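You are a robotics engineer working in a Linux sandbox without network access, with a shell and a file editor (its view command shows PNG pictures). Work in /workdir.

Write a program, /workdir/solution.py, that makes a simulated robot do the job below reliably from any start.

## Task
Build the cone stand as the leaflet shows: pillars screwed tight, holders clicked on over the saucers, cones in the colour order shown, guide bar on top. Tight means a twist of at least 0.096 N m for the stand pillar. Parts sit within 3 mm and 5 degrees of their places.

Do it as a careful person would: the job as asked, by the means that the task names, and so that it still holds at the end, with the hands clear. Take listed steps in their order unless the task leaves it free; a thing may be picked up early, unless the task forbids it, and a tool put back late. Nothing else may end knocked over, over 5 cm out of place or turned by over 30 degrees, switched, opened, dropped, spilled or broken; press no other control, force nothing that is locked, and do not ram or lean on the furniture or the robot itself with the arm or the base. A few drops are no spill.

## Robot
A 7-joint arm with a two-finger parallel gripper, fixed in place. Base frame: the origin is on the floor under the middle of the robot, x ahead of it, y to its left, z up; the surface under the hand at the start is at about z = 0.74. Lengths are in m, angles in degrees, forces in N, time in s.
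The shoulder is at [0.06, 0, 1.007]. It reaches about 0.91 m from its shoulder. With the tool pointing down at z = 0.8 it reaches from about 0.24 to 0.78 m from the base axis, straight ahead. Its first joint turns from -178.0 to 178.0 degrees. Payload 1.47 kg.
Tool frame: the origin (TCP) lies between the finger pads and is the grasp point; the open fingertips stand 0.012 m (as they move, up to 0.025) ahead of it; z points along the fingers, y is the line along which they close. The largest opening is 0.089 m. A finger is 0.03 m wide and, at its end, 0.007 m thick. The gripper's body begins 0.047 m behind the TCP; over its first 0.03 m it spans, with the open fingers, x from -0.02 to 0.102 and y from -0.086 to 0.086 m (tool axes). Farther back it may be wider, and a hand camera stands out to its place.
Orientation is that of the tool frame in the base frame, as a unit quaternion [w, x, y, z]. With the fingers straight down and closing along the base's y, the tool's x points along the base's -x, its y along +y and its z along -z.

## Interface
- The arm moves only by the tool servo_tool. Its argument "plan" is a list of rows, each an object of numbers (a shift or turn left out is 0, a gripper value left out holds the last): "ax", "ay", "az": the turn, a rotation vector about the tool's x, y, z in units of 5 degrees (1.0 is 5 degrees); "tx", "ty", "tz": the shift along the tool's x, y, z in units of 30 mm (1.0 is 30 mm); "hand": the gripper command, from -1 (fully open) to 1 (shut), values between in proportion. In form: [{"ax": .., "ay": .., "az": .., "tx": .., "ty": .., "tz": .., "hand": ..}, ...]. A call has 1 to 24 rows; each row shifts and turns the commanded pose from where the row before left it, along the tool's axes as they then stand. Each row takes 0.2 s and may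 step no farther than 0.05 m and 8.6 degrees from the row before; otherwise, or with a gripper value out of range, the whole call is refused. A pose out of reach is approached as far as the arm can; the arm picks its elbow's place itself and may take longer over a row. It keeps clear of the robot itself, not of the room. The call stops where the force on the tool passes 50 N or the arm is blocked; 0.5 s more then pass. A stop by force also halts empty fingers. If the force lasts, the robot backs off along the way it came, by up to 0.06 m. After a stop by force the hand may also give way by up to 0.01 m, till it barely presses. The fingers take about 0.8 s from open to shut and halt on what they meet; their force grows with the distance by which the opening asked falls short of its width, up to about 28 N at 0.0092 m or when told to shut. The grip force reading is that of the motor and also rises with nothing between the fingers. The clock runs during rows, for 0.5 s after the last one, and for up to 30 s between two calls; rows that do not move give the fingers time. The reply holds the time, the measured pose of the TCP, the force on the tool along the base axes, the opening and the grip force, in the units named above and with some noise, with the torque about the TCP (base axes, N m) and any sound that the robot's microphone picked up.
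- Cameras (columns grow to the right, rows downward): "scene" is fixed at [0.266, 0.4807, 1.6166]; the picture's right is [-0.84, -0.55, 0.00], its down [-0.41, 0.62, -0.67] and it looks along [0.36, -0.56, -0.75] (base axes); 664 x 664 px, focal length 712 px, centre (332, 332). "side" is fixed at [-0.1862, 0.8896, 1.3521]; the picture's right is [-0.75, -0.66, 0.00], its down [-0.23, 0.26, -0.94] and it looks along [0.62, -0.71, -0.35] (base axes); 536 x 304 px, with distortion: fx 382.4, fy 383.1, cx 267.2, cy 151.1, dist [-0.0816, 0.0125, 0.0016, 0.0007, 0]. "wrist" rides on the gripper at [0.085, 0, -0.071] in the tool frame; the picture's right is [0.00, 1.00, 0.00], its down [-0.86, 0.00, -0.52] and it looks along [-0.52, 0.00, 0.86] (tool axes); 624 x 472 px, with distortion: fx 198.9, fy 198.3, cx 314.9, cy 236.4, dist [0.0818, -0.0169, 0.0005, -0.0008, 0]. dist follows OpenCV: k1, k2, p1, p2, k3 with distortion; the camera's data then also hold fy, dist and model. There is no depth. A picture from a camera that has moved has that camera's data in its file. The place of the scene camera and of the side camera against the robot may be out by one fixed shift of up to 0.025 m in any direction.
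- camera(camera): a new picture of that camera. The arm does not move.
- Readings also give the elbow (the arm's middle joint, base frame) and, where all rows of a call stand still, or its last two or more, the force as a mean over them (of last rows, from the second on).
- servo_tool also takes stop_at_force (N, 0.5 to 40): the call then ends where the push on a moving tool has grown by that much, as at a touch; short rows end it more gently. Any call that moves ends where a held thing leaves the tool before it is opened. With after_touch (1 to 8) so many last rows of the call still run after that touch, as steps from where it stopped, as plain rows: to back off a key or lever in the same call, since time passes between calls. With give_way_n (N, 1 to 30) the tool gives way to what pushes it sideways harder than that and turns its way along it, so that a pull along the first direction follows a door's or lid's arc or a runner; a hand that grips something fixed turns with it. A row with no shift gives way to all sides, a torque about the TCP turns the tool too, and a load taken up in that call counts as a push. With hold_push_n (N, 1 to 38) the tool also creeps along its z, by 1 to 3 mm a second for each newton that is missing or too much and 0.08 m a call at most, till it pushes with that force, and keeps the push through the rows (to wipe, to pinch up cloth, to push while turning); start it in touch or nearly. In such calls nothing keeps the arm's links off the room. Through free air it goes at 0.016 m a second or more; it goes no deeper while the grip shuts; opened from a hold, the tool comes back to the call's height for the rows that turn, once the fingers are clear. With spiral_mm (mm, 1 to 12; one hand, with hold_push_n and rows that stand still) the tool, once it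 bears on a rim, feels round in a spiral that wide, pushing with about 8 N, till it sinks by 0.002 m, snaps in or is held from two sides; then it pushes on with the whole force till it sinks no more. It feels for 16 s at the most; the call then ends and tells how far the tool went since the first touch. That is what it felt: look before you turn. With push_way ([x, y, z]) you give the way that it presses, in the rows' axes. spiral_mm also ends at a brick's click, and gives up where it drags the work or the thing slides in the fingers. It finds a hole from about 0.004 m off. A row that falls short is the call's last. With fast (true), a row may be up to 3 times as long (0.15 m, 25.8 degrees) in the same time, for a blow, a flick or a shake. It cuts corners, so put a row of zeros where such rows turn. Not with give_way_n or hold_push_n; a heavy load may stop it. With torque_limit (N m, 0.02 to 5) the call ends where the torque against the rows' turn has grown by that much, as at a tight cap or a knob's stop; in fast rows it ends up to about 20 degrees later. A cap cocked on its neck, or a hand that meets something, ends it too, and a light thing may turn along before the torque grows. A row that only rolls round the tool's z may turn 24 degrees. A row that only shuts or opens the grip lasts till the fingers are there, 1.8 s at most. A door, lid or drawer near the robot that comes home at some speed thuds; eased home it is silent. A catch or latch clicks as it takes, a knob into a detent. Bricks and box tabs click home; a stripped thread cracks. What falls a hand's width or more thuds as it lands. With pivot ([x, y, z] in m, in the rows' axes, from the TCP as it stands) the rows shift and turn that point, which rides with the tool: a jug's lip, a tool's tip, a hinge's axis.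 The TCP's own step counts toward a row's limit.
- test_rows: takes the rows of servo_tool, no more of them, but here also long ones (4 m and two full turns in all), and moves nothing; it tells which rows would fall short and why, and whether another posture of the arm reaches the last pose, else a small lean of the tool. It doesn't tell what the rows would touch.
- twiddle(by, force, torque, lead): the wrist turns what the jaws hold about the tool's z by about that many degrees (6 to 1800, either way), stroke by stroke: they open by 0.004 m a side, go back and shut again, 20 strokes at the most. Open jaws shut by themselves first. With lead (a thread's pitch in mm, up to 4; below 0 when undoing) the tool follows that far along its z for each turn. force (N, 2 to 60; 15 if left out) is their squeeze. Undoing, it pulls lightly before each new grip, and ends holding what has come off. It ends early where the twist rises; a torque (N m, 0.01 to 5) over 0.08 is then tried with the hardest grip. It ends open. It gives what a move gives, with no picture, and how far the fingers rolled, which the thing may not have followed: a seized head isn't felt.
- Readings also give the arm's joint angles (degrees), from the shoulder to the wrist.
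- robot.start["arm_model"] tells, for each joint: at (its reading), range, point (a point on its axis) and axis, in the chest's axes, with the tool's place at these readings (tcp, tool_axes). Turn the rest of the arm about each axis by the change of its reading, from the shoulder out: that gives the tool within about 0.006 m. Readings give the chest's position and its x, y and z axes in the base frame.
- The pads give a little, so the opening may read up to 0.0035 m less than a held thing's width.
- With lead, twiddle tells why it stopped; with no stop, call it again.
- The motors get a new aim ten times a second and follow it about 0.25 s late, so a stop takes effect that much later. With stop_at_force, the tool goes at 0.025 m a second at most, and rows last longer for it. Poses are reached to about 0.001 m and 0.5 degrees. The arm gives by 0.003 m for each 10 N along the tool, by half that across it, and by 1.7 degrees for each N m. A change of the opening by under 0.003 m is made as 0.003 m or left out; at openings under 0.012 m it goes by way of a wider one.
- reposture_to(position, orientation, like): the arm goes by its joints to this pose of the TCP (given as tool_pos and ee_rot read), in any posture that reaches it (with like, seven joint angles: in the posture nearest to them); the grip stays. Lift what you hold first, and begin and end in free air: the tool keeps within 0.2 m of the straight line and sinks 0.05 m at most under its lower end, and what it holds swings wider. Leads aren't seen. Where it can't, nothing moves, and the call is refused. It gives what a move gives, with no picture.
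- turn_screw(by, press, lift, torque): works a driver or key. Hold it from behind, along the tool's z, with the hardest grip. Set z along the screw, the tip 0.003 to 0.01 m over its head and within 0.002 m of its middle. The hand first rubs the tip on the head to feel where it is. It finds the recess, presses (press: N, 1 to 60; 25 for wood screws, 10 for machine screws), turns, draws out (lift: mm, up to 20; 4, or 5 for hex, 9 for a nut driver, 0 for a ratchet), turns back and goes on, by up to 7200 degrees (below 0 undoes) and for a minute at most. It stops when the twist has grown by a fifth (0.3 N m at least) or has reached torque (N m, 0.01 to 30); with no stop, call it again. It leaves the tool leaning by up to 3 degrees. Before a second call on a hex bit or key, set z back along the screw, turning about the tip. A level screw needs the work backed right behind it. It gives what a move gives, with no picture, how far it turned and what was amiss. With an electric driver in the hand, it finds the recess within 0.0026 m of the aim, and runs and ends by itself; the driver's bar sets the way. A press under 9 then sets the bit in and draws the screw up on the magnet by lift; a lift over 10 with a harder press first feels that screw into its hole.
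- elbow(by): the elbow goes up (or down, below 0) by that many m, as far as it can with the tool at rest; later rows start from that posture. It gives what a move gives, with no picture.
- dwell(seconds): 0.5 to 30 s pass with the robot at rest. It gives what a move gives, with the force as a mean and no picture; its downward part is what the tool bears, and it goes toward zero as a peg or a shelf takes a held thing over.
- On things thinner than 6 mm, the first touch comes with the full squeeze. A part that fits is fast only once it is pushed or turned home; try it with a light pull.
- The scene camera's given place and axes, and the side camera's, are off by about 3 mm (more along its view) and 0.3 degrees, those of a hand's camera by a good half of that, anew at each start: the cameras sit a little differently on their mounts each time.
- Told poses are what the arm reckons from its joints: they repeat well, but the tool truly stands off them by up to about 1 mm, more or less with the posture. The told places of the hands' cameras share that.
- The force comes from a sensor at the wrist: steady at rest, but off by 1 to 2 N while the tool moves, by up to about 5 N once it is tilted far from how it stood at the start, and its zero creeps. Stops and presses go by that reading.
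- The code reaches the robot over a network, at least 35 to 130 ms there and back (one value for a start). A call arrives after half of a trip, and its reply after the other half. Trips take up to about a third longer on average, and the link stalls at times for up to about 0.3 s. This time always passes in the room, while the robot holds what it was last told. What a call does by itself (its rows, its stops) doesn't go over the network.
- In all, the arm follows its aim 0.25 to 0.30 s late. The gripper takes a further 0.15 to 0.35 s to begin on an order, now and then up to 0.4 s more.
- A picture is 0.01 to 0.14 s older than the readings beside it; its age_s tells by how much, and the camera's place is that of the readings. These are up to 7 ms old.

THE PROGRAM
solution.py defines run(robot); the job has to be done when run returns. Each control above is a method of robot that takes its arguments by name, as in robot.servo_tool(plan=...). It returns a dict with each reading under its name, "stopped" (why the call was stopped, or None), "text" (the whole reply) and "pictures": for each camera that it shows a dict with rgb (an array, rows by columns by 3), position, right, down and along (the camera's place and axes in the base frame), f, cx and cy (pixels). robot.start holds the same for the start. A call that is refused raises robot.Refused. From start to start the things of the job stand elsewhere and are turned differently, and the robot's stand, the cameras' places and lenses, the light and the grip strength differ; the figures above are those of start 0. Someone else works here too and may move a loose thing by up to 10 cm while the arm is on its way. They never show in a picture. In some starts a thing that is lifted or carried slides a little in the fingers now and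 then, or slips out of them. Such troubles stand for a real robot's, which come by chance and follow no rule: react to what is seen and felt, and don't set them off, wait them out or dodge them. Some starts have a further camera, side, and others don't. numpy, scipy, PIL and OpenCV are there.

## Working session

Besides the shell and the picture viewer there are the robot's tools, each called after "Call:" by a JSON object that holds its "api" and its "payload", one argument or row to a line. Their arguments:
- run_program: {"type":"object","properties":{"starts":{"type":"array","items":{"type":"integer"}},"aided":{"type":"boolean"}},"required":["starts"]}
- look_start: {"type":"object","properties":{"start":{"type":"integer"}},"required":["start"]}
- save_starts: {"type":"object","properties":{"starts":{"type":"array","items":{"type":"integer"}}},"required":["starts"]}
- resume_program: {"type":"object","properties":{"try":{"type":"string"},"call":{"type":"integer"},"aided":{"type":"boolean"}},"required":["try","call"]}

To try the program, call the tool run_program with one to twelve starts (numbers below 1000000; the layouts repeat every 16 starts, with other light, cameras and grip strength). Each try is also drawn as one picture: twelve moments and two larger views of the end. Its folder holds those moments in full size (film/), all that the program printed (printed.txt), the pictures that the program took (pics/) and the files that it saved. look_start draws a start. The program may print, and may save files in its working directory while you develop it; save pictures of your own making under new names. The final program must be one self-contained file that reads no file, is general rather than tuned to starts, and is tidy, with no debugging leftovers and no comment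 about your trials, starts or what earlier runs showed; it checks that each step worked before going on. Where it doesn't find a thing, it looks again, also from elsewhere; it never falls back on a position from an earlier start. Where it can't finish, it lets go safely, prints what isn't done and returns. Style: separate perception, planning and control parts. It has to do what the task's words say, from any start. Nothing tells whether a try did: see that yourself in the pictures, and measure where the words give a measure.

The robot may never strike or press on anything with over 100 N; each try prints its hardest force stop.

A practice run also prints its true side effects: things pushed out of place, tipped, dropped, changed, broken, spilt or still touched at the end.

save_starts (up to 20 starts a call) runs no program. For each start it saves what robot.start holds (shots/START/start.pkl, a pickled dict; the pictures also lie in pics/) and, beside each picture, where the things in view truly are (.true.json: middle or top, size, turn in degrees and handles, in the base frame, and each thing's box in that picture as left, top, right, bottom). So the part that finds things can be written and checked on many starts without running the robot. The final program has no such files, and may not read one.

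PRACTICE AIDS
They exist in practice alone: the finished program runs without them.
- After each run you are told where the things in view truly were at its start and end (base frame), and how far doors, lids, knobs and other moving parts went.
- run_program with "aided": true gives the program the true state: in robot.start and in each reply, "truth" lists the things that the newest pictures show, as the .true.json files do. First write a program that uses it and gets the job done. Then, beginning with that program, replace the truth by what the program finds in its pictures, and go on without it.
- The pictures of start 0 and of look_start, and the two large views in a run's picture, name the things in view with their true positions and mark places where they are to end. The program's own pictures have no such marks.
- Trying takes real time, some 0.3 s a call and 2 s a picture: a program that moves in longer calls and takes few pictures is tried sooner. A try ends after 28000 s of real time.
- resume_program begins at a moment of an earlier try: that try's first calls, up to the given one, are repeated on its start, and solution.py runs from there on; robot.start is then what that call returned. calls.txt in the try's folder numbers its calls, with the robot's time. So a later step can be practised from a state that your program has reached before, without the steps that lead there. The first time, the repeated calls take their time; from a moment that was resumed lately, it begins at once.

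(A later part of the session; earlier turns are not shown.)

```bash
cd /workdir && cat src/e_planning.py
```

```text
# ======================================================================================
# Planning
# ======================================================================================

LEAST_GAP = 0.0012
TRAVEL_GAP = 0.018
MOST_ROUTES = 40
SHOVE_LENGTH = 0.05
SHOVE_ANGLES = [side + angle for side in (0, 180) for angle in (-10, 0, 10, 30, 60, 90, 120, 150)]
SHOVE_BITE = 0.0035  # how far under a part's top the fingertips are sent
SHOVE_DEPTH = 0.0015  # and then further; the arm's give makes that some 5 N
EASY_SPOT = np.array([0.5, 0.0, TABLE])  # the middle of what the hand reaches well
SEAT_HEIGHTS = {"pillar": BASE_TOP, "saucer": BASE_TOP, "holder": 0.020, "cone": 0.020,
                "bar": BASE_TOP + PILLAR_SHOULDER}
ENTRY_HEIGHTS = {"pillar": STUD_TOP, "saucer": SPINDLE_TOP, "holder": SPINDLE_TOP, "cone": 0.070,
                 "bar": BASE_TOP + PILLAR_LENGTH}


def family(kind):
    return kind.name.split()[-1]


@dataclass(eq=False)
class Grip:
    """A way to hold a part: its pose in the tool, and its width between the pads."""
    in_tool: np.ndarray
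    width: float
    cost: float
    mounts: bool = False  # fit for putting the part on the base
    stands: bool = False  # fit for standing the part on its foot


def across(height, lean, offset, depth, width):
    """A part's pose in the tool with its axis across the closing direction.

    The axis leans that much from the fingers; its point at that height lies at that
    offset from the middle of the pads and at that depth behind the fingertips.
    """
    return shift(offset, 0, fingertip_reach(width) - depth) @ turn("y", 180 + lean) @ shift(z=-height)


def by_corner(height, lean, bite, width):
    """Like across, for a lying part: the lower corner of the pads passes its axis by bite."""
    corner = -0.015 * np.sign(np.sin(np.radians(2 * lean)))
    return (shift(corner, 0, fingertip_reach(width)) @ turn("y", 180 + lean)
            @ shift(-bite * np.sign(lean), 0, -height))


def both_ways(*values):
    return sorted({sign * value for value in values for sign in (1, -1)})


def side_grips(height, width, depths):
    """Grips for a round part that lies on its side."""
    return [Grip(across(height, lean, offset, depth, width), width,
                 40 * (max(depths) - depth) + 25 * abs(offset) + abs(abs(lean) - 50) / 150 + 0.1 * (lean > 0),
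                 stands=abs(lean) <= 62)
            for lean in both_ways(42, 52, 62, 80, 96, 112, 126, 140) for offset in both_ways(0, 0.007)
            for depth in depths]


def saucer_grips(upright, leans):
    """Grips by the rim: for a saucer that lies flat, either side up, and for one that leans on something."""
    edgewise = [Grip(across(0.006, lean, 0, depth, 0.058), 0.058, 50 * (0.014 - depth))
                for lean in both_ways(*range(30, 151, 15)) for depth in (0.005, 0.009, 0.014)]
    if upright:
        return edgewise + [
            Grip(across(0.012, lean, offset, depth, 0.058), 0.058,
                 150 * (0.009 - depth) + 30 * abs(offset) + abs(lean) / 40, True, True)
            for lean in leans for offset in both_ways(0, 0.007) for depth in (0.006, 0.0075, 0.009)]
    return edgewise + [
        Grip(across(height, 180 + lean, 0.013 * np.sign(lean), 0.002, 0.058), 0.058,
             150 * (0.007 - height) + abs(abs(lean) - 50) / 100)
        for lean in both_ways(0, 20, 38, 42, 50, 56, 62) for height in (0.004, 0.0055, 0.007)]


@functools.lru_cache(maxsize=None)
def grips_for(name, attitude):
    leans, upright = both_ways(0, 7, 13, 20), attitude == "upright"
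    if name == "saucer":
        return saucer_grips(upright, leans)
    if name == "holder" and upright:
        return [Grip(across(0.05, lean, offset, 0.024, 0.029), 0.029,
                     30 * abs(offset) + abs(lean) / 30, abs(lean) <= 20, True)
                for lean in leans + both_ways(35) for offset in both_ways(0, 0.005)]
    if name == "holder":
        lengthwise = [Grip(shift(offset, 0, fingertip_reach(0.05) - depth) @ turn("x", 90) @ shift(z=-0.025),
                           0.05, 0.5 + 60 * (0.008 - depth) + 25 * abs(offset))
                      for offset in both_ways(0, 0.007) for depth in (-0.004, 0.002, 0.008)]
        return side_grips(0.027, 0.031, (0.004, 0.007, 0.011)) + lengthwise
    if name == "cone" and upright:
        return [Grip(across(0.066, lean, 0, 0.006, 0.045), 0.045, abs(lean) / 30, abs(lean) <= 30, True)
                for lean in leans + both_ways(30, 40, 50)]
    if name == "cone":
        return side_grips(0.06, 0.047, (0.005, 0.01, 0.016))
    if name == "pillar" and upright:
        return [Grip(across(0.145, lean, 0, 0.025, 0.017), 0.017, abs(lean) / 15, True, True)
                for lean in leans + both_ways(30)]
    if name == "pillar":
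        return [Grip(by_corner(height, lean, bite, 0.018), 0.018,
                     150 * (0.007 - bite) + 5 * abs(height - 0.105), abs(lean) < 55, abs(lean) < 65)
                for lean in both_ways(42, 50, 60, 75, 89) for height in (0.065, 0.085, 0.105, 0.125)
                for bite in (0.004, 0.007)]
    return [Grip(across(0.008, lean, 0, depth, 0.02) @ shift(offset), 0.02,
                 80 * (0.011 - depth) + abs(lean) / 20 + 25 * abs(offset), abs(offset) < 0.07)
            for lean in leans + both_ways(30, 40) for depth in (0.006, 0.008, 0.011)
            for offset in both_ways(0, 0.02, 0.04, 0.06, 0.09, 0.12, 0.135)]


def spins_of(thing):
    """The turns about its own axis that leave a part as it is, for the fingers."""
    if thing.kind.name == "bar":
        return 0, 180
    return range(0, 360, 60 if thing.kind.name == "pillar" and thing.attitude == "upright" else 15)


def squared_up(thing):
    """The thing's pose; for a round one, spun so that its y axis is level."""
    if not thing.kind.round:
        return thing.pose
    axis = thing.pose[:3, 2]
    lean = axis if thing.tilt > 1 else thing.middle - SHOULDER
    return pose(thing.pose[:3, 3]) @ turn("z", bearing(lean)) @ turn("y", thing.tilt if thing.tilt > 1 else 0)


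def spun_like(part, frame):
    """The part's pose, spun about its own axis to come nearest to the given frame."""
    if part.kind.round:
        swing = np.cross(frame[:3, 2], part.pose[:3, 2])
        return pose(part.pose[:3, 3], cv2.Rodrigues(swing)[0] @ frame[:3, :3])
    return min((part.pose @ turn("z", spin) for spin in spins_of(part)),
               key=lambda spun: np.linalg.norm(rotation_between(frame, spun)))


def on_table(kind, spot, heading, tilt):
    """The pose in which a part touches the table under its middle at that spot."""
    frame = pose(spot) @ turn("z", heading) @ turn("y", tilt) @ pose(-kind.middle)
    return shift(z=TABLE - apply(frame, kind.corners)[:, 2].min()) @ frame


def carried_spheres(kind, in_tool):
    """Spheres that cover a held part, in the tool frame; a pillar gets room to slide down."""
    sizes = np.ptp(kind.corners, axis=0)
    longest = np.argmax(sizes)
    shares = np.linspace(-0.55 if kind.name == "pillar" else -0.45, 0.45, 2 + int(sizes.max() / 0.018))
    steps = np.outer(shares, sizes * np.eye(3)[longest])
    radius = np.sort(sizes)[1] / 2 + 0.002
    if kind.name == "saucer":
        steps, radius = lathe((0.008, 0), (0.022, 0), sides=12), 0.0105
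    return np.c_[apply(in_tool, kind.middle + steps), np.full(len(steps), radius)]


def edge_points(thing):
    return apply(thing.pose, np.vstack([solid.edge_points for solid in thing.kind.solids]))


def separations(part, others):
    """Roughly how far a part is from each of the others; below zero where they overlap."""
    return np.array([min(other.gap(edge_points(part)).min(), part.gap(edge_points(other)).min())
                     for other in others])


def long_axis(part):
    return part.pose[:3, np.argmax(np.ptp(part.kind.corners, axis=0))]


def along_middle(part):
    """A part's middle and, if it is long, some points to either side of that."""
    shares = both_ways(0, 0.3, 0.6) if part.kind.radius > 0.08 else [0]
    return [part.middle + share * part.kind.radius * long_axis(part) for share in shares]


def top_points(part):
    """The highest points of a part, along its middle."""
    points, tops = edge_points(part), []
    for spot in along_middle(part):
        near = points[np.linalg.norm((points - spot)[:, :2], axis=1) < 0.034]
        highest = near[near[:, 2] > near[:, 2].max() - 0.002]
        tops.append(np.r_[highest[:, :2].mean(axis=0), highest[:, 2].max()])
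    return tops


Shove = collections.namedtuple("Shove", "cost part tool way")


@dataclass
class Move:
    """Take a part in a grip and bring it to its seat, or to a better resting pose."""
    part: Thing
    grip: Grip
    pick: np.ndarray
    opening: float
    seat: np.ndarray
    resting_goals: callable  # gives resting poses with their costs; None if the part goes to its seat
    goals: tuple  # what it gave
    cost: float
    origin: np.ndarray = None  # where the part lay when it was taken
    failures: int = 0


class Planner:
    def __init__(self, scene, chain):
        self.scene, self.chain = scene, chain
        self.setbacks = []  # tool poses at which something went wrong
        self.stuck_at = []  # places at which a part could not be gripped

    # ----- clearances -----

    def gaps(self, tools, spheres, skip=()):
        """For each tool pose, the least gap to the ground and to the other things."""
        arm, _, spare, _ = arm_posture(tools)
        centres = np.einsum("nij,sj->nsi", tools[:, :3, :3], spheres[:, :3]) + tools[:, None, :3, 3]
        centres = np.concatenate([centres, arm[..., :3]], axis=1)
        radii = np.r_[spheres[:, 3], arm[0, :, 3]]
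        ground = np.where(spare > LEAST_SPARE, (centres[..., 2] - radii).min(axis=1) - TABLE, -1.0)
        things = np.full(len(tools), 0.05)
        for thing in self.scene.things:
            live = np.flatnonzero(np.minimum(ground, things) > 0)
            if thing in skip or thing is self.scene.held or not len(live):
                continue
            local = apply(inverse(thing.pose), centres[live])
            low, high = thing.kind.corners.min(axis=0), thing.kind.corners.max(axis=0)
            near = np.maximum(low - local, local - high).max(axis=-1) - radii < 0.03
            gap = np.full(near.shape, np.inf)
            gap[near] = np.min([solid.gap(local[near]) for solid in thing.kind.solids], axis=0)
            least = ground if thing.kind.colour == "wood" else things
            least[live] = np.minimum(least[live], (gap - radii).min(axis=1))
        return ground, things

    def cloth_depth(self, tools, spheres):
        centres = np.einsum("nij,sj->nsi", tools[:, :3, :3], spheres[:, :3]) + tools[:, None, :3, 3]
        cells = (centres[..., 1::-1] - (GRID_Y[0], GRID_X[0])) / CELL
        heights = sample(np.float32(self.scene.cloth_height), cells)
        return np.where(heights > 0, TABLE + heights - centres[..., 2] + spheres[:, 3], 0).max(axis=1).clip(0)

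    def costs(self, tools, width, opening, part):
        """How awkward each tool pose is, with the fingers anywhere from width to opening."""
        tools = np.reshape(tools, (-1, 4, 4))
        lean = np.degrees(np.arccos(np.clip(-tools[:, 2, 2], -1, 1)))
        costs = np.full(len(tools), np.inf)
        raised = arm_posture(shift(z=0.04) @ tools)
        usable = np.flatnonzero((lean < 66) & (raised.spare > PLANNED_SPARE)
                                & (np.abs(raised.last_joint) < LAST_JOINT_RANGE))
        if len(usable):
            tools = tools[usable]
            spheres = np.vstack([hand_spheres(opening), finger_spheres(round(width, 3))])
            ground, things = self.gaps(tools, spheres, [part])
            cost = (0.4 * np.exp(-ground.clip(0) / 0.002) + 3 * np.exp(-things.clip(0) / 0.004)
                    + 25 * self.cloth_depth(tools, spheres) + (lean[usable] / 70) ** 2
                    + raised.strain[usable])
            for setback in self.setbacks:
                cost += 1.5 * np.exp(-np.sum(np.square((tools - setback)[:, :3] / (0.4, 0.4, 0.2, 0.03)), axis=(1, 2)))
            costs[usable] = np.where(np.minimum(ground, things) > LEAST_GAP, cost, np.inf)
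        return costs

    # ----- picking and placing -----

    def picks(self, part, grips):
        """For each grip, the best (cost, tool pose, opening) at which to take the part."""
        frames = np.array([squared_up(part) @ turn("z", spin) for spin in spins_of(part)])
        best = {}
        for width in {grip.width for grip in grips}:
            group = [grip for grip in grips if grip.width == width]
            tools = np.array([frames @ inverse(grip.in_tool) for grip in group])
            sideways = np.abs(tools[..., 2, 1])
            for play, extra in ((0.02, 0.0), (0.011, 0.4)):
                costs = self.costs(tools.reshape(-1, 4, 4), width, width + play, part).reshape(sideways.shape)
                for grip, row, poses in zip(group, costs + extra + 1.5 * sideways, tools):
                    if row.min() < best.get(grip, (np.inf,))[0]:
                        best[grip] = (row.min(), poses[row.argmin()], width + play)
        return best

    def best_goal(self, part, grip, in_tool, goals, extras, near=None):
        """The least awkward end pose for a part in a grip, as (cost, pose); near is a tool pose to keep to."""
        tools = np.array(goals) @ inverse(in_tool)
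        costs = self.costs(tools, grip.width, grip.width + 0.012, part) + extras
        if near is not None:
            costs += np.linalg.norm((tools - near)[:, :3] * (0.5, 0.5, 0.5, 3), axis=(1, 2))
        return costs.min(), goals[costs.argmin()]

    def goal_of(self, move, near=None):
        """Where the held part is to end, as it now sits in the fingers; None if there is no room."""
        goals, extras = move.goals or self.seat_goals(move.part, move.seat)
        for drop in (0.0, 0.003, 0.007) if goals else ():  # it may be let go a little early
            cost, goal = self.best_goal(move.part, move.grip, self.scene.in_tool, shift(z=drop) @ goals,
                                        extras, near)
            if np.isfinite(cost):
                return shift(z=-drop) @ goal
        return None

    def seat_goals(self, part, seat):
        """Poses on the seat; a saucer may also be let go at a slant, and falls flat by itself."""
        seated = self.scene.one("base").pose @ seat
        spins = (0, 180) if part.kind.name == "bar" else range(0, 360, 15)
        ways = list(itertools.product(spins, both_ways(0, 7, 14) if part.kind.name == "saucer" else [0]))
        goals = [seated @ shift(z=0.0005 * abs(slant)) @ turn("z", spin) @ turn("y", slant)
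                 for spin, slant in ways]
        return goals, np.array([abs(slant) / 4 for _, slant in ways])

    def room_round(self, spots, part):
        """How far it is from each spot on the table to anything but bare table and that part."""
        bare = ndimage.binary_closing(self.scene.bare_table, iterations=2)
        cells = (spots[:, 1::-1] - (GRID_Y[0], GRID_X[0])) / CELL
        room = sample(np.float32(ndimage.distance_transform_edt(np.pad(bare, 1)) * CELL), cells + 1)
        columns = spots[:, None] * (1, 1, 0) + np.outer(TABLE + np.array([0.004, 0.015, 0.05]), UP)
        return np.min([room] + [thing.gap(columns).min(axis=1) for thing in self.scene.things
                                if thing is not part], axis=0)

    def free_spots(self, part, count=3):
        """Places on the bare table with room all round, not far from the part."""
        places = list(itertools.product(np.arange(0.3, 0.62, 0.04), range(-70, 71, 7)))
        spots = np.array([around_shoulder(*place, TABLE)[:3, 3] for place in places])
        room = self.room_round(spots, part)
        costs = (8 * np.maximum(0.11 - room, 0) + 0.8 * np.linalg.norm(spots - part.middle, axis=1)
                 + 2 * np.abs(np.array(places)[:, 0] - 0.42))
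        chosen = []
        for k in np.argsort(costs):
            apart = all(np.linalg.norm(spots[k] - other) > 0.1 for _, other in chosen)
            if len(chosen) < count and apart and room[k] > min(part.kind.radius, 0.06) + 0.012:
                chosen.append((costs[k], spots[k]))
        return chosen

    def with_room(self, part, entries):
        """Of entries of (pose, cost), those in which the whole part is over bare table, as two lists."""
        spots = np.array([apply(goal, part.kind.solids[0].edge_points) for goal, _ in entries])
        room = self.room_round(spots.reshape(-1, 3), part).reshape(len(entries), -1) if entries else []
        entries = [entry for entry, gaps in zip(entries, room) if gaps.min() > 0.008]
        return [goal for goal, _ in entries], np.array([cost for _, cost in entries])

    def standing_goals(self, part):
        entries = [(pose(spot) @ turn("z", spin), cost)
                   for cost, spot in self.free_spots(part) for spin in range(0, 360, 30)]
        return self.with_room(part, entries)

    def tipped_goals(self, part):
        """Poses on its edge from which a flat part falls onto its foot when it is let go."""
        entries = [(on_table(part.kind, spot, heading, tilt) @ turn("z", spin), cost + tilt / 40)
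                   for cost, spot in self.free_spots(part, 2) for heading in range(0, 360, 30)
                   for tilt in (20, 40, 55, 68, 72, 76) for spin in (0, 180)]
        return self.with_room(part, entries)

    def flat_goals(self, part):
        """Poses on the free table, with the same side up as now."""
        tilt = min(part.kind.level_tilts, key=lambda tilt: abs(tilt - part.tilt))
        entries = [(on_table(part.kind, spot, heading, tilt) @ turn("z", spin), cost)
                   for cost, spot in self.free_spots(part) for heading in range(0, 360, 30)
                   for spin in (0, 180)]
        return self.with_room(part, entries)

    def lying_goals(self, part):
        """Poses on the side from which the part can be stood up next."""
        grips = [grip for grip in grips_for(family(part.kind), "lying") if grip.stands]
        entries = []
        for (cost, spot), heading in itertools.product(self.free_spots(part, 2), range(0, 360, 45)):
            frame = on_table(part.kind, spot, heading, part.kind.level_tilts[1])
            tools = [frame @ turn("z", spin) @ inverse(grip.in_tool)
                     for grip in grips[::5] for spin in (0, 180)]
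            cost += self.costs(tools, grips[0].width, grips[0].width + 0.02, part).min()
            entries += [(frame @ turn("z", spin), cost) for spin in range(0, 360, 45)]
        return self.with_room(part, entries)

    def ways_on(self, part):
        """What may be done with a part next, as (toll, which grips suit, its resting goals)."""
        def any_grip(_):
            return True

        mount = (0.0, lambda grip: grip.mounts, None)
        stand = (1.5, lambda grip: grip.stands, self.standing_goals)
        if part.kind.name == "bar":
            return [mount, (3.0, any_grip, self.flat_goals)]
        if part.kind.name == "saucer":
            return [mount, stand, (2.0, any_grip, self.tipped_goals), (7.0, any_grip, self.flat_goals)]
        return [mount, stand] + [(3.7, any_grip, self.lying_goals)] * (part.attitude != "upright")

    def goals_after_failure(self, move):
        """Where a held part is to go now. After two failures it is put down, to be taken anew."""
        part = move.part
        if move.failures % 3 != 2:
            return move.resting_goals and move.resting_goals(part)
        if part.kind.name == "pillar" and move.grip.stands:
            return self.standing_goals(part)
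        return [move.origin @ turn("z", spin) for spin in (0, 180)], 0.0

    def plan(self, part, seat):
        """The next move that brings a part towards its seat, or None."""
        picks = self.picks(part, grips_for(family(part.kind), part.attitude))
        ranked = sorted(picks, key=lambda grip: picks[grip][0] + grip.cost)
        best = None
        for toll, suits, resting_goals in self.ways_on(part):
            goals = None
            for grip in filter(suits, ranked):
                cost = toll + grip.cost + picks[grip][0]
                if best and cost >= best.cost:
                    break
                goals = goals or (resting_goals(part) if resting_goals else self.seat_goals(part, seat))
                if not goals[0]:
                    break
                cost += self.best_goal(part, grip, grip.in_tool, *goals)[0]
                if cost < (best.cost if best else np.inf):
                    best = Move(part, grip, *picks[grip][1:], seat, resting_goals,
                                resting_goals and goals, cost)
        return best

    def screwing_pose(self, pillar):
        """The tool straight over a pillar, with the last joint in the middle of its range."""
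        top = pose(pillar.pose[:3, 3]) @ turn("z", bearing(pillar.middle - SHOULDER) + 180)
        return top @ inverse(across(0.145, 0, 0, 0.025, 0.017))

    def touch(self, point, part, way=np.zeros(3), beside=False):
        """The best (cost, tool pose) for the shut fingertips at a point on or beside a part.

        From there they have to be free to go on along the way.
        """
        slants = [(lean, offset) for lean in both_ways(0, 6, 12, 18, 24, 36)
                  for offset in ((-0.007, 0, 0.007) if lean == 0 else (0.015 * np.sign(lean),))]
        tips = np.array([inverse(across(0, lean, offset, 0, 0)) for lean, offset in slants])
        spins = np.array([pose(point) @ turn("z", spin) for spin in range(0, 360, 15)])
        tools = (spins[:, None] @ tips).reshape(-1, 4, 4)
        costs = self.costs(tools, 0, 0, None if beside else part)
        for share in (0.35, 0.7, 1.0) if way.any() else ():
            live = np.isfinite(costs)
            costs[live] = np.maximum(costs[live], self.costs(pose(share * way) @ tools[live], 0, 0, part))
        costs += np.tile([abs(lean) / 30 + 30 * abs(offset) for lean, offset in slants], len(spins))
        return costs.min(), tools[costs.argmin()]

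    def press_pose(self, seated, holder):
        """A tool pose with the shut fingertips bearing on the middle of a seated holder's top."""
        cost, tool = self.touch(apply(seated, (0, 0, 0.05)), holder)
        return tool if np.isfinite(cost) else None

    def free_way(self, part, heading):
        """The shift by which a part can slide towards a heading before it meets something."""
        others = [thing for thing in self.scene.things if thing is not part]
        way, now = np.zeros(3), separations(part, others).clip(None, 0.001)
        for length in np.arange(0.005, SHOVE_LENGTH + 0.001, 0.005):
            further = apply(turn("z", heading), (length, 0, 0))
            moved = Thing(part.kind, pose(further) @ part.pose)
            if now.min() < -0.004 or (separations(moved, others) < now - 0.0015).any():
                break
            way = further
        return way

    def outlook(self, part, way):
        """How hard a part would be to grip, once it has slid along a way."""
        start, others = part.pose, [thing for thing in self.scene.things if thing is not part]
        part.pose = pose(way) @ start
        part.pose = laid_flat(part, level_under(part.middle, others))
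        picks = self.picks(part, grips_for(family(part.kind), part.attitude))
        spots = np.array(along_middle(part))
        walls = [solid.gap(apply(inverse(other.pose), spots)) for other in others
                 for solid in other.kind.solids if apply(other.pose, solid.corners)[:, 2].max() > spots[0, 2]]
        cost = 5 * np.linalg.norm(part.middle - EASY_SPOT) - 150 * min(np.min(walls, axis=0).max(), 0.05)
        cost += sum(2 * np.exp(-np.sum(np.square((part.middle - place) / 0.03))) for place in self.stuck_at)
        part.pose = start
        return cost + min([pick[0] for pick in picks.values()] + [8.0])

    def plan_shove(self, part):
        """The push from behind, or else the drag by its top, that leaves a part best placed; or None."""
        self.stuck_at.append(part.middle)
        ways = [share * self.free_way(part, bearing(long_axis(part)) + angle)
                for angle in SHOVE_ANGLES for share in (1.0, 0.5)]
        ways = [(self.outlook(part, way) + abs(way @ long_axis(part)) / np.linalg.norm(way) / 2, way)
                for way in ways if np.linalg.norm(way) > 0.007]
        best, tips = Shove(np.inf, part, None, None), finger_spheres(0.0)
        for outlook, way in sorted(ways, key=lambda entry: entry[0]):
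            for top, run_up in itertools.product(top_points(part), (0.016, 0.03, 0.045, 0.0)):
                toll, lead = outlook + (10 * run_up or 1.5), run_up * unit(way)
                if toll < best.cost:
                    point = top - lead - UP * (SHOVE_BITE + SHOVE_DEPTH) * bool(run_up)
                    cost, tool = self.touch(point, part, lead + way, bool(run_up))
                    if toll + cost < best.cost:
                        slack = np.clip((part.gap(apply(tool, tips[:, :3])) - tips[:, 3]).min(), 0, run_up)
                        tool = shift(z=top[2] - SHOVE_BITE - point[2]) @ tool
                        best = Shove(toll + cost, part, tool, way + slack * unit(way))
        return best if np.isfinite(best.cost) else None

    # ----- travel -----

    def clearance(self, tools, spheres):
        return np.minimum(*self.gaps(tools, spheres)) - self.cloth_depth(tools, spheres)

    def detours(self, start, goal):
        """Ways up, across and down, as (cost, stops), the cheapest first."""
        options = []
        for height in np.arange(min(start[2, 3], goal[2, 3]), 1.2, 0.02):
            ends = [lifted(end, height) for end in (start, goal)]
            for inward, straighten in itertools.product((1.0, 0.62, 0.52, 0.42, 0.32), (False, True)):
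                vias = [drawn_in(end, max(height, end[2, 3]), inward, straighten) for end in ends]
                stops = [start, ends[0], *vias, ends[1], goal]
                cost = sum(map(distance, stops, stops[1:])) + 0.4 * straighten + 0.5 * height
                if self.scene.held:  # it is carried low, and not along the table's edge
                    cost += 4 * height + 3 * max(0.36 - min(via[0, 3] for via in vias), 0)
                options.append((cost, stops))
        return sorted(options, key=lambda option: option[0])

    def route(self, start, goal, opening, angles):
        """Legs of tool poses on the cheapest clear way from start to goal, or None."""
        spheres, ends = hand_spheres(opening), np.array([start, goal])
        if self.scene.held:
            spheres = np.vstack([spheres, carried_spheres(self.scene.held.kind, self.scene.in_tool)])
        end_gaps = self.clearance(ends, spheres).clip(-0.012) - 0.001
        onward = [shift(z=-depth) @ goal for depth in (0.035, 0.07, 0.11) if goal[2, 3] - depth > 0.77]
        best, least, weighed = None, np.inf, 0
        for cost, stops in self.detours(start, goal):
            if cost >= least or weighed == MOST_ROUTES:
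                break
            legs = [sweep(a, b) for a, b in zip(stops, stops[1:])]
            poses = np.array([stops[1]] + legs[1] + legs[2] + legs[3])
            if (np.abs(np.diff(arm_posture(poses).last_joint)) < 40).all():
                ranges = np.linalg.norm(poses[:, None, :3, 3] - ends[:, :3, 3], axis=2)
                needed = (end_gaps + 0.15 * ranges).min(axis=1).clip(None, TRAVEL_GAP / 3)
                gaps = np.where(ranges[:, 0] < 0.002, TRAVEL_GAP, self.clearance(poses, spheres))
                cost += 0.1 * np.square(1 - gaps.clip(None, TRAVEL_GAP) / TRAVEL_GAP).sum()
                if (gaps > needed).all() and cost < least:
                    cost, weighed = cost + self.chain.risk(angles, sum(legs, []) + onward), weighed + 1
                    if cost < least:
                        best, least = [leg for leg in legs if leg], cost
        return best


def lifted(tool, height):
    """The pose raised straight up towards a height, as far as the arm reaches."""
    rise = max(height - tool[2, 3], 0)
    poses = np.tile(tool, (2 + int(rise / 0.005), 1, 1))
    poses[:, 2, 3] += np.linspace(0, rise, len(poses))
    spare = arm_posture(poses).spare
    return poses[np.cumprod(spare[1:] > min(spare[0], PLANNED_SPARE)).sum()]


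def drawn_in(tool, height, radius, straighten):
    """The pose at that height, drawn in to at most that far from the shoulder's axis."""
    own_radius, azimuth, _, twist, *swing = polar(tool)
    return from_polar(min(own_radius, radius), azimuth, height, twist, *np.multiply(swing, not straighten))


def polar(tool):
    """Radius and azimuth about the shoulder, height, and twist and swing against that azimuth."""
    outward = tool[:2, 3] - SHOULDER[:2]
    local = turn("z", -bearing(outward))[:3, :3] @ tool[:3, :3]
    swing = unit(np.cross(-UP, local[:, 2])) * np.radians(angle_between(-UP, local[:, 2]))
    twist = bearing(cv2.Rodrigues(-swing)[0] @ local[:, 0])
    return np.array([np.linalg.norm(outward), bearing(outward), tool[2, 3], twist, *swing])


def from_polar(radius, azimuth, height, twist, *swing):
    lean = pose(rotation=cv2.Rodrigues(np.array(swing))[0])
    return around_shoulder(radius, azimuth, height) @ lean @ pointing(twist)


def sweep(start, goal):
    """Poses from start (left out) to goal, on a way that keeps the arm's posture."""
    first, last = polar(start), polar(goal)
    change = np.abs(last - first)
    way = np.linalg.norm([change[0], np.radians(change[1]) * max(first[0], last[0]), change[2]])
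    angle = abs(last[1] - first[1] + last[3] - first[3]) + np.degrees(np.linalg.norm(change[4:]))
    angle += change[1] * max(np.linalg.norm(first[4:]), np.linalg.norm(last[4:]))
    count = int(np.ceil(max(way / 0.028, angle / 7.0) - 1e-3))
    return [from_polar(*step) for step in np.linspace(first, last, count + 1)[1:]]
```

```bash
cd /workdir && sed -n 1,400p src/d_perception.py
```

```text
# ======================================================================================
# Perception
# ======================================================================================

# Mean and spread of (greenness, log red/blue, log brightness), each less that of the table.
PALETTE = {
    "table": ((0.0, 0.0, 0.0), (0.018, 0.09, 0.35)),
    "wood": ((-0.037, 0.50, 0.25), (0.022, 0.12, 0.35)),
    "white": ((-0.085, 0.14, 0.65), (0.02, 0.08, 0.22)),
    "grey": ((-0.097, 0.02, 0.0), (0.02, 0.07, 0.25)),
    "black": ((-0.105, 0.09, -0.9), (0.03, 0.11, 0.25)),
    "cloth": ((-0.11, -0.29, 0.0), (0.025, 0.08, 0.45)),
    "teal": ((0.23, -0.62, -0.3), (0.07, 0.16, 0.4)),
    "red": ((-0.23, 1.15, -0.1), (0.06, 0.22, 0.4)),
    "yellow": ((0.29, 1.3, 0.1), (0.09, 0.22, 0.4))}
CONTRASTS = np.float32([[-1.5, 3.0, -1.5], [1.2, 0.0, -1.2], [1 / 3, 1 / 3, 1 / 3]])
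FLAT = (0.0003, 0.1)  # slack of a thing that rests on a level surface
COARSE = (0.006, 0.004, 0.003, 0.002, 0.001, 0.001)  # how far edges are sought, round by round
FINE = (0.002, 0.0015, 0.001, 0.001)
HOLLOW_CONTRAST = 0.25
CELL = 0.004
GRID_X, GRID_Y = np.arange(0.2, 1.0, CELL), np.arange(-0.72, 0.72, CELL)


def log_colours(rgb):
    red, green, blue = cv2.split(np.log(cv2.GaussianBlur(np.float32(rgb), (0, 0), 0.7) + 4))
    return cv2.merge([green - (red + blue) / 2, red - blue, (red + green + blue) / 3])


def sample(image, pixels):
    """Bilinear values of an image at an array of (column, row) places."""
    shape = pixels.shape[:-1]
    flat = np.float32(pixels).reshape(-1, 2)
    padded = np.zeros((-(-max(len(flat), 1) // 512) * 512, 2), np.float32)
    padded[:len(flat)] = flat
    values = cv2.remap(image, padded.reshape(-1, 512, 2), None, cv2.INTER_LINEAR,
                       borderMode=cv2.BORDER_REPLICATE)
    return values.reshape(len(padded), -1)[:len(flat)].reshape(shape + image.shape[2:])


class Camera:
    """The wrist camera: its lens, the error of its mount and its colour cast."""

    def __init__(self, picture, tool):
        self.size = picture["rgb"].shape[1::-1]
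        self.focal = np.array([picture["f"], picture.get("fy", picture["f"])])
        self.centre = np.array([picture["cx"], picture["cy"]]) - 0.5  # of pixel middles
        self.distortion = np.array(picture.get("dist", np.zeros(5)), float)
        self.mount = inverse(tool) @ self.told_pose(picture)
        self.error = np.eye(4)
        self.table_colour = None
        matrix = np.array([[self.focal[0], 0, self.centre[0]], [0, self.focal[1], self.centre[1]],
                           [0, 0, 1]])
        pixels = np.float64(np.dstack(np.meshgrid(*map(np.arange, self.size))))
        flat = cv2.undistortPoints(pixels.reshape(-1, 1, 2), matrix, self.distortion)
        self.rays = unit(np.dstack([flat.reshape(pixels.shape), np.ones(pixels.shape[:2])]))
        self.masks = {}

    @staticmethod
    def told_pose(picture):
        return pose(picture["position"], np.transpose([picture[k] for k in ("right", "down", "along")]))

    def project(self, points):
        """Pixels of points in the camera's frame, and whether they fall in the picture."""
        depth = np.maximum(points[..., 2], 1e-4)
        x, y = np.clip(points[..., 0] / depth, -9, 9), np.clip(points[..., 1] / depth, -9, 9)
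        k1, k2, p1, p2, k3 = self.distortion
        r2 = x * x + y * y
        radial = 1 + r2 * (k1 + r2 * (k2 + r2 * k3))
        pixels = np.stack([x * radial + 2 * p1 * x * y + p2 * (r2 + 2 * x * x),
                           y * radial + 2 * p2 * x * y + p1 * (r2 + 2 * y * y)], axis=-1)
        pixels = pixels * self.focal + self.centre
        inside = np.all((pixels > 3) & (pixels < np.array(self.size) - 4), axis=-1)
        return pixels, inside & (r2 < 3.5) & (points[..., 2] > 0.02)

    def free_of_hand(self, opening):
        """1 where the hand does not block the picture."""
        key = round(opening / 0.002)
        if key not in self.masks:
            spheres = hand_spheres(key * 0.002)[:-len(CAMERA_BODY)]
            centres = apply(inverse(self.mount @ self.error), spheres[:, :3])
            ranges = np.linalg.norm(centres, axis=1)
            limits = np.sqrt(1 - np.minimum((spheres[:, 3] + 0.003) / ranges, 1) ** 2)
            free = np.all(self.rays[1::4, 1::4] @ unit(centres).T < limits, axis=-1)
            self.masks[key] = cv2.resize(np.float32(free), self.size)
        return self.masks[key]

    def balance(self, colours, free):
        """The table's colour in this picture; the table is the widest greenish area."""
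        pixels = cv2.blur(colours, (5, 5))[::4, ::4][free[::4, ::4] > 0.5]
        if self.table_colour is None:
            counts, *edges = np.histogram2d(*pixels[:, :2].T, (60, 60), ((-0.1, 0.3), (-0.6, 0.6)))
            counts = ndimage.gaussian_filter(counts, 1.5)
            rivals = np.argwhere((counts == ndimage.maximum_filter(counts, 7))
                                 & (counts > 0.25 * counts.max()))
            peak = max(rivals, key=lambda cell: cell[0] - 0.3 * cell[1])
            self.table_colour = np.array([edges[0][peak[0]], edges[1][peak[1]], 0.0])
            chroma_follows = True
        else:
            chroma_follows = False
        table = pixels[np.all(np.abs(pixels - self.table_colour)[:, :2] < (0.025, 0.1), axis=1)]
        if len(table) > 300:
            first = 0 if chroma_follows else 2
            self.table_colour[first:] = np.median(table, axis=0)[first:]
        return np.float32(self.table_colour)


class View:
    """One wrist picture, with each pixel's likelihood of each colour of the palette."""

    def __init__(self, camera, picture, tcp, opening):
        self.camera, self.rgb, self.opening = camera, picture["rgb"], opening
        self.tool = pose(tcp, camera.told_pose(picture)[:3, :3] @ camera.mount[:3, :3].T)
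        self.free = camera.free_of_hand(opening)
        colours = log_colours(self.rgb)
        colours -= camera.balance(colours, self.free)
        self.contrast = cv2.transform(cv2.GaussianBlur(np.float32(self.rgb), (0, 0), 0.6), CONTRASTS)
        smooth = cv2.GaussianBlur(colours, (0, 0), 0.8)
        odds = {}
        for name, (mean, spread) in PALETTE.items():
            misfit = cv2.transform(np.square((smooth - np.float32(mean)) / np.float32(spread)),
                                   np.ones((1, 3), np.float32))
            odds[name] = 1 / np.square(np.square(1 + misfit / 6))
        total = sum(odds.values()) + np.float32(0.002)
        self.likely = {name: value / total for name, value in odds.items()}
        self.likely["plain"] = 1 - sum(self.likely[name] for name in CONE_COLOURS + ("cloth", "black"))
        self.likely["pale"] = self.likely["white"] + self.likely["grey"]
        self.cues = {}

    @property
    def pose(self):
        return self.tool @ self.camera.mount @ self.camera.error

    def project(self, points):
        """Pixels of points in the base frame, and whether the hand leaves them in sight."""
        pixels, inside = self.camera.project(apply(inverse(self.pose), points))
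        return pixels, inside & (sample(self.free, pixels) > 0.5)

    def covered_by(self, things):
        """1 on the pixels that the things cover, and just round them."""
        mask = np.zeros_like(self.free)
        for thing in things:
            for solid in thing.kind.solids:
                points = np.vstack([solid.corners, solid.edge_points])
                pixels, inside = self.camera.project(apply(inverse(self.pose) @ thing.pose, points))
                if inside.any():
                    hull = cv2.convexHull(np.int32(pixels[inside].round()))
                    cv2.fillConvexPoly(mask, hull, 1.0)
                    cv2.polylines(mask, [hull], True, 1.0, 9 if thing.kind.loose and thing.seat is None else 3)
        return mask

    def leave_out(self, thing):
        self.free = self.free * (1 - self.covered_by([thing]))

    def evidence(self, cue):
        """Per pixel: above 0 if it shows the cue, below 0 if it shows bare ground instead."""
        if cue not in self.cues and cue == "upright edges":
            self.cues[cue] = self.between_upright_edges()
        elif cue not in self.cues:
            ground = sum(self.likely[name] for name in ("table", "wood") if name != cue)
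            self.cues[cue] = self.likely[cue] - 1.5 * ground
        return self.cues[cue]

    def between_upright_edges(self):
        """Evidence for a shiny post, which has no colour of its own: edges on both sides."""
        rays, project = self.camera.rays, self.camera.project
        pixels = project(rays)[0]
        way = np.float32(unit(project(rays + 0.01 * self.pose[2, :3])[0] - pixels))
        side = way[..., ::-1] * np.float32((1, -1))
        streaks = sum(sample(self.contrast, pixels + k * way) for k in range(-6, 7, 2)) / 7
        across, along = (np.linalg.norm(sample(image, pixels + step) - sample(image, pixels - step), axis=-1)
                         for image, step in ((streaks, side), (cv2.blur(self.contrast, (3, 3)), way)))
        edges = np.clip((across - 1.5 * along) / (streaks[..., 2] + 8) / 0.05 - 0.4, 0, 1)
        left, right = (np.max([sample(edges, pixels + sign * k * side) for k in range(0, 15, 2)], axis=0)
                       for sign in (-1, 1))
        return 1.5 * np.minimum(left, right) * (self.likely["plain"] - self.likely["white"]) - 0.3


class Slices:
    """Evidence of several views, merged on level grids over the table."""

    def __init__(self, views):
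        self.views, self.lookups, self.maps = views, {}, {}
        self.cells = np.dstack(np.meshgrid(GRID_X, GRID_Y, [0.0], indexing="ij"))

    def at(self, cue, height):
        if height not in self.lookups:
            projected = [view.project(self.cells + UP * (TABLE + height)) for view in self.views]
            self.lookups[height] = [(np.float32(pixels), seen) for pixels, seen in projected]
        if (cue, height) not in self.maps:
            lookups = self.lookups[height]
            total = sum(sample(view.evidence(cue), pixels) * seen
                        for view, (pixels, seen) in zip(self.views, lookups))
            count = sum(np.float32(seen) for _, seen in lookups)
            self.maps[cue, height] = total / np.maximum(count, min(2, len(self.views)))
        return self.maps[cue, height]

    def inset(self):
        """How far each cell lies within the table's edge; 0 where the hand cannot get."""
        bare = ndimage.binary_opening(self.at("table", 0.0) > 0.3, iterations=3)
        top = np.zeros(bare.shape, np.uint8)
        if bare.any():
            cv2.fillConvexPoly(top, cv2.convexHull(np.argwhere(bare)[:, ::-1].astype(np.int32)), 1)
        reached = np.linalg.norm((self.cells - SHOULDER)[..., :2], axis=-1) < 0.85
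        return ndimage.distance_transform_edt(np.pad(top, 1))[1:-1, 1:-1] * CELL * reached


@functools.lru_cache(maxsize=None)
def template(name, rest_index, yaw, height):
    """A kind's cross-section as a filter: its mean inside, less half the mean of a band round it."""
    kind = KINDS[name]
    frame = turn("z", yaw) @ kind.rests[rest_index].frame
    reach = int((np.abs(apply(frame, kind.solids[0].corners)[:, :2]).max() + 0.016) / CELL)
    steps = np.arange(-reach, reach + 1) * CELL
    cells = np.dstack(np.meshgrid(steps, steps, [height], indexing="ij"))
    inside = np.uint8(kind.solids[0].gap(apply(inverse(frame), cells)) < 0.0015)
    band = cv2.dilate(inside, cv2.getStructuringElement(cv2.MORPH_ELLIPSE, (7, 7))) - inside
    return np.float32(inside / max(inside.sum(), 1) - 0.5 * band / max(band.sum(), 1))


def search(kind, slices, limit):
    """The likeliest places of a kind, as (rest, pose on the table)."""
    found = []
    for index, rest in enumerate(kind.rests):
        scores = np.array([
            np.mean([cv2.filter2D(np.maximum(slices.at(rest.cue or kind.colour, height), -0.5), -1,
                                  template(kind.name, index, yaw, height),
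                                  borderType=cv2.BORDER_CONSTANT) for height in rest.slices], axis=0)
            for yaw in rest.yaws])
        best = scores.max(axis=0)
        peaks = np.argwhere((best == ndimage.maximum_filter(best, 9)) & (best > 0.2))
        for i, j in sorted(peaks, key=lambda cell: -best[tuple(cell)])[:limit]:
            place = shift(GRID_X[i], GRID_Y[j], TABLE) @ turn("z", rest.yaws[scores[:, i, j].argmax()])
            found.append((rest, place))
    return found


def room_under(points, things):
    """For each set of points, the least gap to the table and to the things."""
    gaps = [thing.gap(points) for thing in things
            if np.linalg.norm(points - thing.middle, axis=-1).min() < thing.kind.radius + 0.02]
    return np.min(gaps + [points[..., 2] - TABLE], axis=0).min(axis=-1)


def tumble(kind, place, evidence, known):
    """The resting pose near a place in which a part's body best fills the evidence, at any tilt."""
    body, random = kind.solids[0], np.random.default_rng(0)
    some = random.permutation(len(body.edge_points))[:40]
    rim, outward = body.edge_points[some] - kind.middle, unit(sum(body.edge_faces))[some]
    probes = np.vstack([rim - 0.003 * outward, rim + 0.006 * outward])
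    weights, sizes = np.repeat([1.0, -0.6], len(rim)), np.ptp(body.corners, axis=0)
    levers = np.maximum(np.roll(sizes, 1), np.roll(sizes, 2))
    turns = Rotation.random(1000, random).as_matrix()
    places = place + 0.005 * random.normal(size=(len(turns), 3))
    for spread in np.geomspace(1.0, 0.1, 10):
        points = places[:, None] + probes @ turns.transpose(0, 2, 1)
        gaps = room_under(points[:, :len(rim)], known) - 0.003
        costs = np.maximum(-1500 * gaps, 200 * gaps) - evidence(points) @ weights
        best = np.repeat(np.argsort(costs)[:20], 15)
        steps, swings = spread * random.normal(size=(2, len(best), 3))
        steps[::15] = swings[::15] = 0
        places = places[best] + np.einsum("nij,nj->ni", turns[best], steps * (0.004 + sizes / 8))
        turns = turns[best] @ Rotation.from_rotvec(swings * 0.015 / levers).as_matrix()
    return Thing(kind, pose(places[0], turns[0]) @ pose(-kind.middle), slack=(0.002, 6.0))


def search_fallen(kind, slices, known, limit):
    """The likeliest ways in which a part lies that may have come to rest on other things."""
    views, cue = slices.views, kind.rests[-1].cue or kind.colour
    alike = ("white", "grey", "plain") if cue == "pale" else (cue,)
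    rivals = [thing for thing in known if thing.kind.colour in alike or thing.kind.name == "leaflet"]
    images = [view.evidence(cue).clip(-0.5) * (1 - view.covered_by(rivals)) for view in views]

    def evidence(points):
        looks = [view.project(points) for view in views]
        total = sum(sample(image, pixels) * seen for image, (pixels, seen) in zip(images, looks))
        return total / np.maximum(sum(np.float32(seen) for _, seen in looks), 2)

    heights = TABLE + np.array([0.008, 0.02, 0.035, 0.055, 0.08, 0.12])
    cells = np.stack(np.meshgrid(GRID_X[::2], GRID_Y[::2], heights, indexing="ij"), axis=-1)
    volume = evidence(cells).clip(0) * (room_under(cells[..., None, :], known) < 0.04)
    volume *= slices.inset()[::2, ::2, None] > heights - TABLE + 0.02  # the room is seen past the edge
    blobs = ndimage.gaussian_filter(volume, (1, 1, 0)) - ndimage.gaussian_filter(volume, (5, 5, 0))
    peaks = np.argwhere((blobs == ndimage.maximum_filter(blobs, (7, 7, 11))) & (blobs > 0.15))
    parts = [tumble(kind, cells[peak], evidence, known)
             for peak in sorted(map(tuple, peaks), key=lambda cell: -blobs[cell])[:limit]]
    return [end for part in parts for end in (part, turned_over(part))
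            if part.middle[0] > GRID_X[0] + 0.02 and (kind.colour != "black" or end.tilt <= 90)
            and room_under(apply(part.pose, kind.solids[0].edge_points), known) < 0.025]


def outline(thing, view, others, with_rings=True):
    """The visible edge points of a thing, in pieces of (colour, points, ways, outward, on rim)."""
    eye = apply(inverse(thing.pose), view.pose[:3, 3])
    sight = unit(thing.middle - view.pose[:3, 3])
    nearby = [other for other in others if other is not thing and np.linalg.norm(
        np.cross(other.middle - thing.middle, sight)) < other.kind.radius + thing.kind.radius]
    blockers = [(inverse(other.pose) @ thing.pose, solid) for other in nearby for solid in other.kind.solids]

    def unhidden(points, keep, blockers):
        keep = np.flatnonzero(keep)
        keep = keep[view.project(apply(thing.pose, points[keep]))[1]]
        for frame, blocker in blockers:
            starts = apply(frame, points[keep] + 0.004 * unit(eye - points[keep]))
            keep = keep[~blocker.hides(starts, apply(frame, eye), 0.001)]
        return keep

    pieces = []
    for solid in thing.kind.solids:
        if solid.colour is not None:
            points, faces = solid.edge_points, solid.edge_faces
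            first, second = (np.sum(normals * unit(eye - points), axis=1) for normals in faces)
            rim = (first > 0) != (second > 0)
            own = [(np.eye(4), other) for other in thing.kind.solids if other is not solid]
            keep = unhidden(points, rim | (solid.edge_sharp & (first > 0.1) & (second > 0.1)), blockers + own)
            pieces.append((solid.colour, points[keep], solid.edge_ways[keep], (faces[0] + faces[1])[keep],
                           rim[keep]))
    for ring in thing.kind.rings if with_rings else ():
        towards = eye - ring.points
        keep = unhidden(ring.points, (unit(towards)[:, 2] > 0.35) & (np.linalg.norm(towards, axis=1) < 0.27),
                        blockers)
        pieces.append(("plain", ring.points[keep], ring.ways[keep], ring.outward[keep], keep < 0))
    return [piece for piece in pieces if len(piece[1])]


def measure_edges(thing, view, pieces, reach):
    """Seeks each outline point's edge across the outline, about as far off as reach.

    Returns rows of: the miss in pixels, its weight, whether it is a rim point, and its
    derivatives by a small move of the thing (6) and of the camera (6).
    """
    frame = inverse(view.pose) @ thing.pose
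    project, rows = view.camera.project, []
    for colour, points, ways, outward, rim in pieces:
        seen = apply(frame, points)
        pixels = project(seen)[0]
        slopes = np.stack([(project(seen + 1e-5 * axis)[0] - pixels) / 1e-5 for axis in np.eye(3)], -1)
        across = unit(np.einsum("nij,nj->ni", slopes, ways @ frame[:3, :3].T))[:, ::-1] * (1, -1)
        gain = np.einsum("ni,nij->nj", across, slopes)
        sign = np.where(np.sum(gain * (outward @ frame[:3, :3].T), axis=1) < 0, -1, 1)[:, None]
        across, gain = across * sign, gain * sign
        spread = np.clip(reach * np.linalg.norm(gain, axis=1), 1.2, 14)[:, None]
        span = int(2 * spread.max()) + 4
        steps = np.arange(-span, span + 0.1, 0.5)
        line = pixels[:, None] + steps[:, None] * across[:, None]
        sideways = across[:, None, ::-1] * (1, -1)
        profile = sum(sample(view.contrast, line + k * sideways) for k in (-1.5, 0, 1.5)) / 3
        strength = np.linalg.norm(profile[:, 5:-3] - profile[:, 3:-5], axis=-1)
        strength /= profile[..., 2].mean(axis=1, keepdims=True) + 8
        steps, trust = steps[4:-4], np.ones_like(strength)
        own = sample(view.likely[colour], line)
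        inner = np.maximum(own, np.roll(own, 4, axis=1)) if colour in CONE_COLOURS else own
        border = inner[:, :-8] - (0 if colour == "plain" else own[:, 8:])
        if colour == "grey":  # its shaded faces look black
            own = own + sample(view.likely["black"], line)
            border = np.maximum(border, own[:, :-8] - own[:, 8:])
        if colour == "black":  # it mirrors the colours round it, but stays darker than they are
            border = np.maximum(border, np.log((profile[:, 8:, 2] + 8) / (profile[:, :-8, 2] + 8)) - 0.2)
        trust[rim] = 0.15 + 0.85 * np.clip(border, 0, 1)[rim]
        peak = np.pad((strength[:, 1:-1] >= strength[:, :-2]) & (strength[:, 1:-1] > strength[:, 2:]),
                      ((0, 0), (1, 1)))
        merit = peak * trust * strength / (strength + 0.08) * (sample(view.free, line)[:, 4:-4] > 0.3)
        best = np.clip((merit * np.exp(-0.5 * (steps / spread) ** 2)).argmax(axis=1), 1, len(steps) - 2)
        each = np.arange(len(best))
        before, top, after = (strength[each, best + k] for k in (-1, 0, 1))
        miss = steps[best] + np.clip(0.25 * (after - before) / (2 * top - before - after + 1e-9), -1, 1)
        own_gain = gain @ frame[:3, :3]
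        weight = merit[each, best] / (1 + (miss / spread[:, 0] / 0.6) ** 2) * np.where(rim, 1, 0.5)
        underside = unit(outward) @ thing.pose[2, :3] < -0.6  # blurred by its own shadow
        rows.append(np.column_stack([
            miss, weight * np.where(underside, 0.4, 1), rim * np.where(underside, 0.4, 1),
            own_gain, np.cross(points - thing.kind.middle, own_gain), -gain, -np.cross(seen, gain)]))
    return np.vstack(rows) if rows else np.zeros((0, 15))


def stiffness(frame, places, angles, axes=np.eye(4)):
    """A prior on a pose, in its own axes, from its spreads along and about the given axes."""
    spreads = np.r_[places, np.radians(angles)]
    change = np.kron(np.eye(2), axes[:3, :3].T @ frame[:3, :3])
    return change.T @ np.diag(spreads ** -2) @ change


def resting_stiffness(thing, place=0.008, yaw=20.0):
    height, tilt = thing.slack
    return stiffness(thing.pose, (place, place, height), (tilt, tilt, yaw))


def by_sides(facing):
    """How far each of some directions in a plane belongs to each of eight sides."""
    return np.maximum(facing @ np.transpose(lathe((1, 0), sides=8))[:2], 0) ** 4


def confirmed_share(rows, frame):
    """The share of a rim that meets edges, on the side where that is least."""
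    rows = rows[rows[:, 2] > 0]
    overall = rows[:, 1].sum() / (rows[:, 2].sum() + 10)
    sides = by_sides(unit(rows[:, 3:6] @ frame[:2, :3].T))
    weakest = ((rows[:, 1] @ sides + 3 * overall) / (rows[:, 2] @ sides + 3)).min()
    return np.sqrt(overall * weakest)
```

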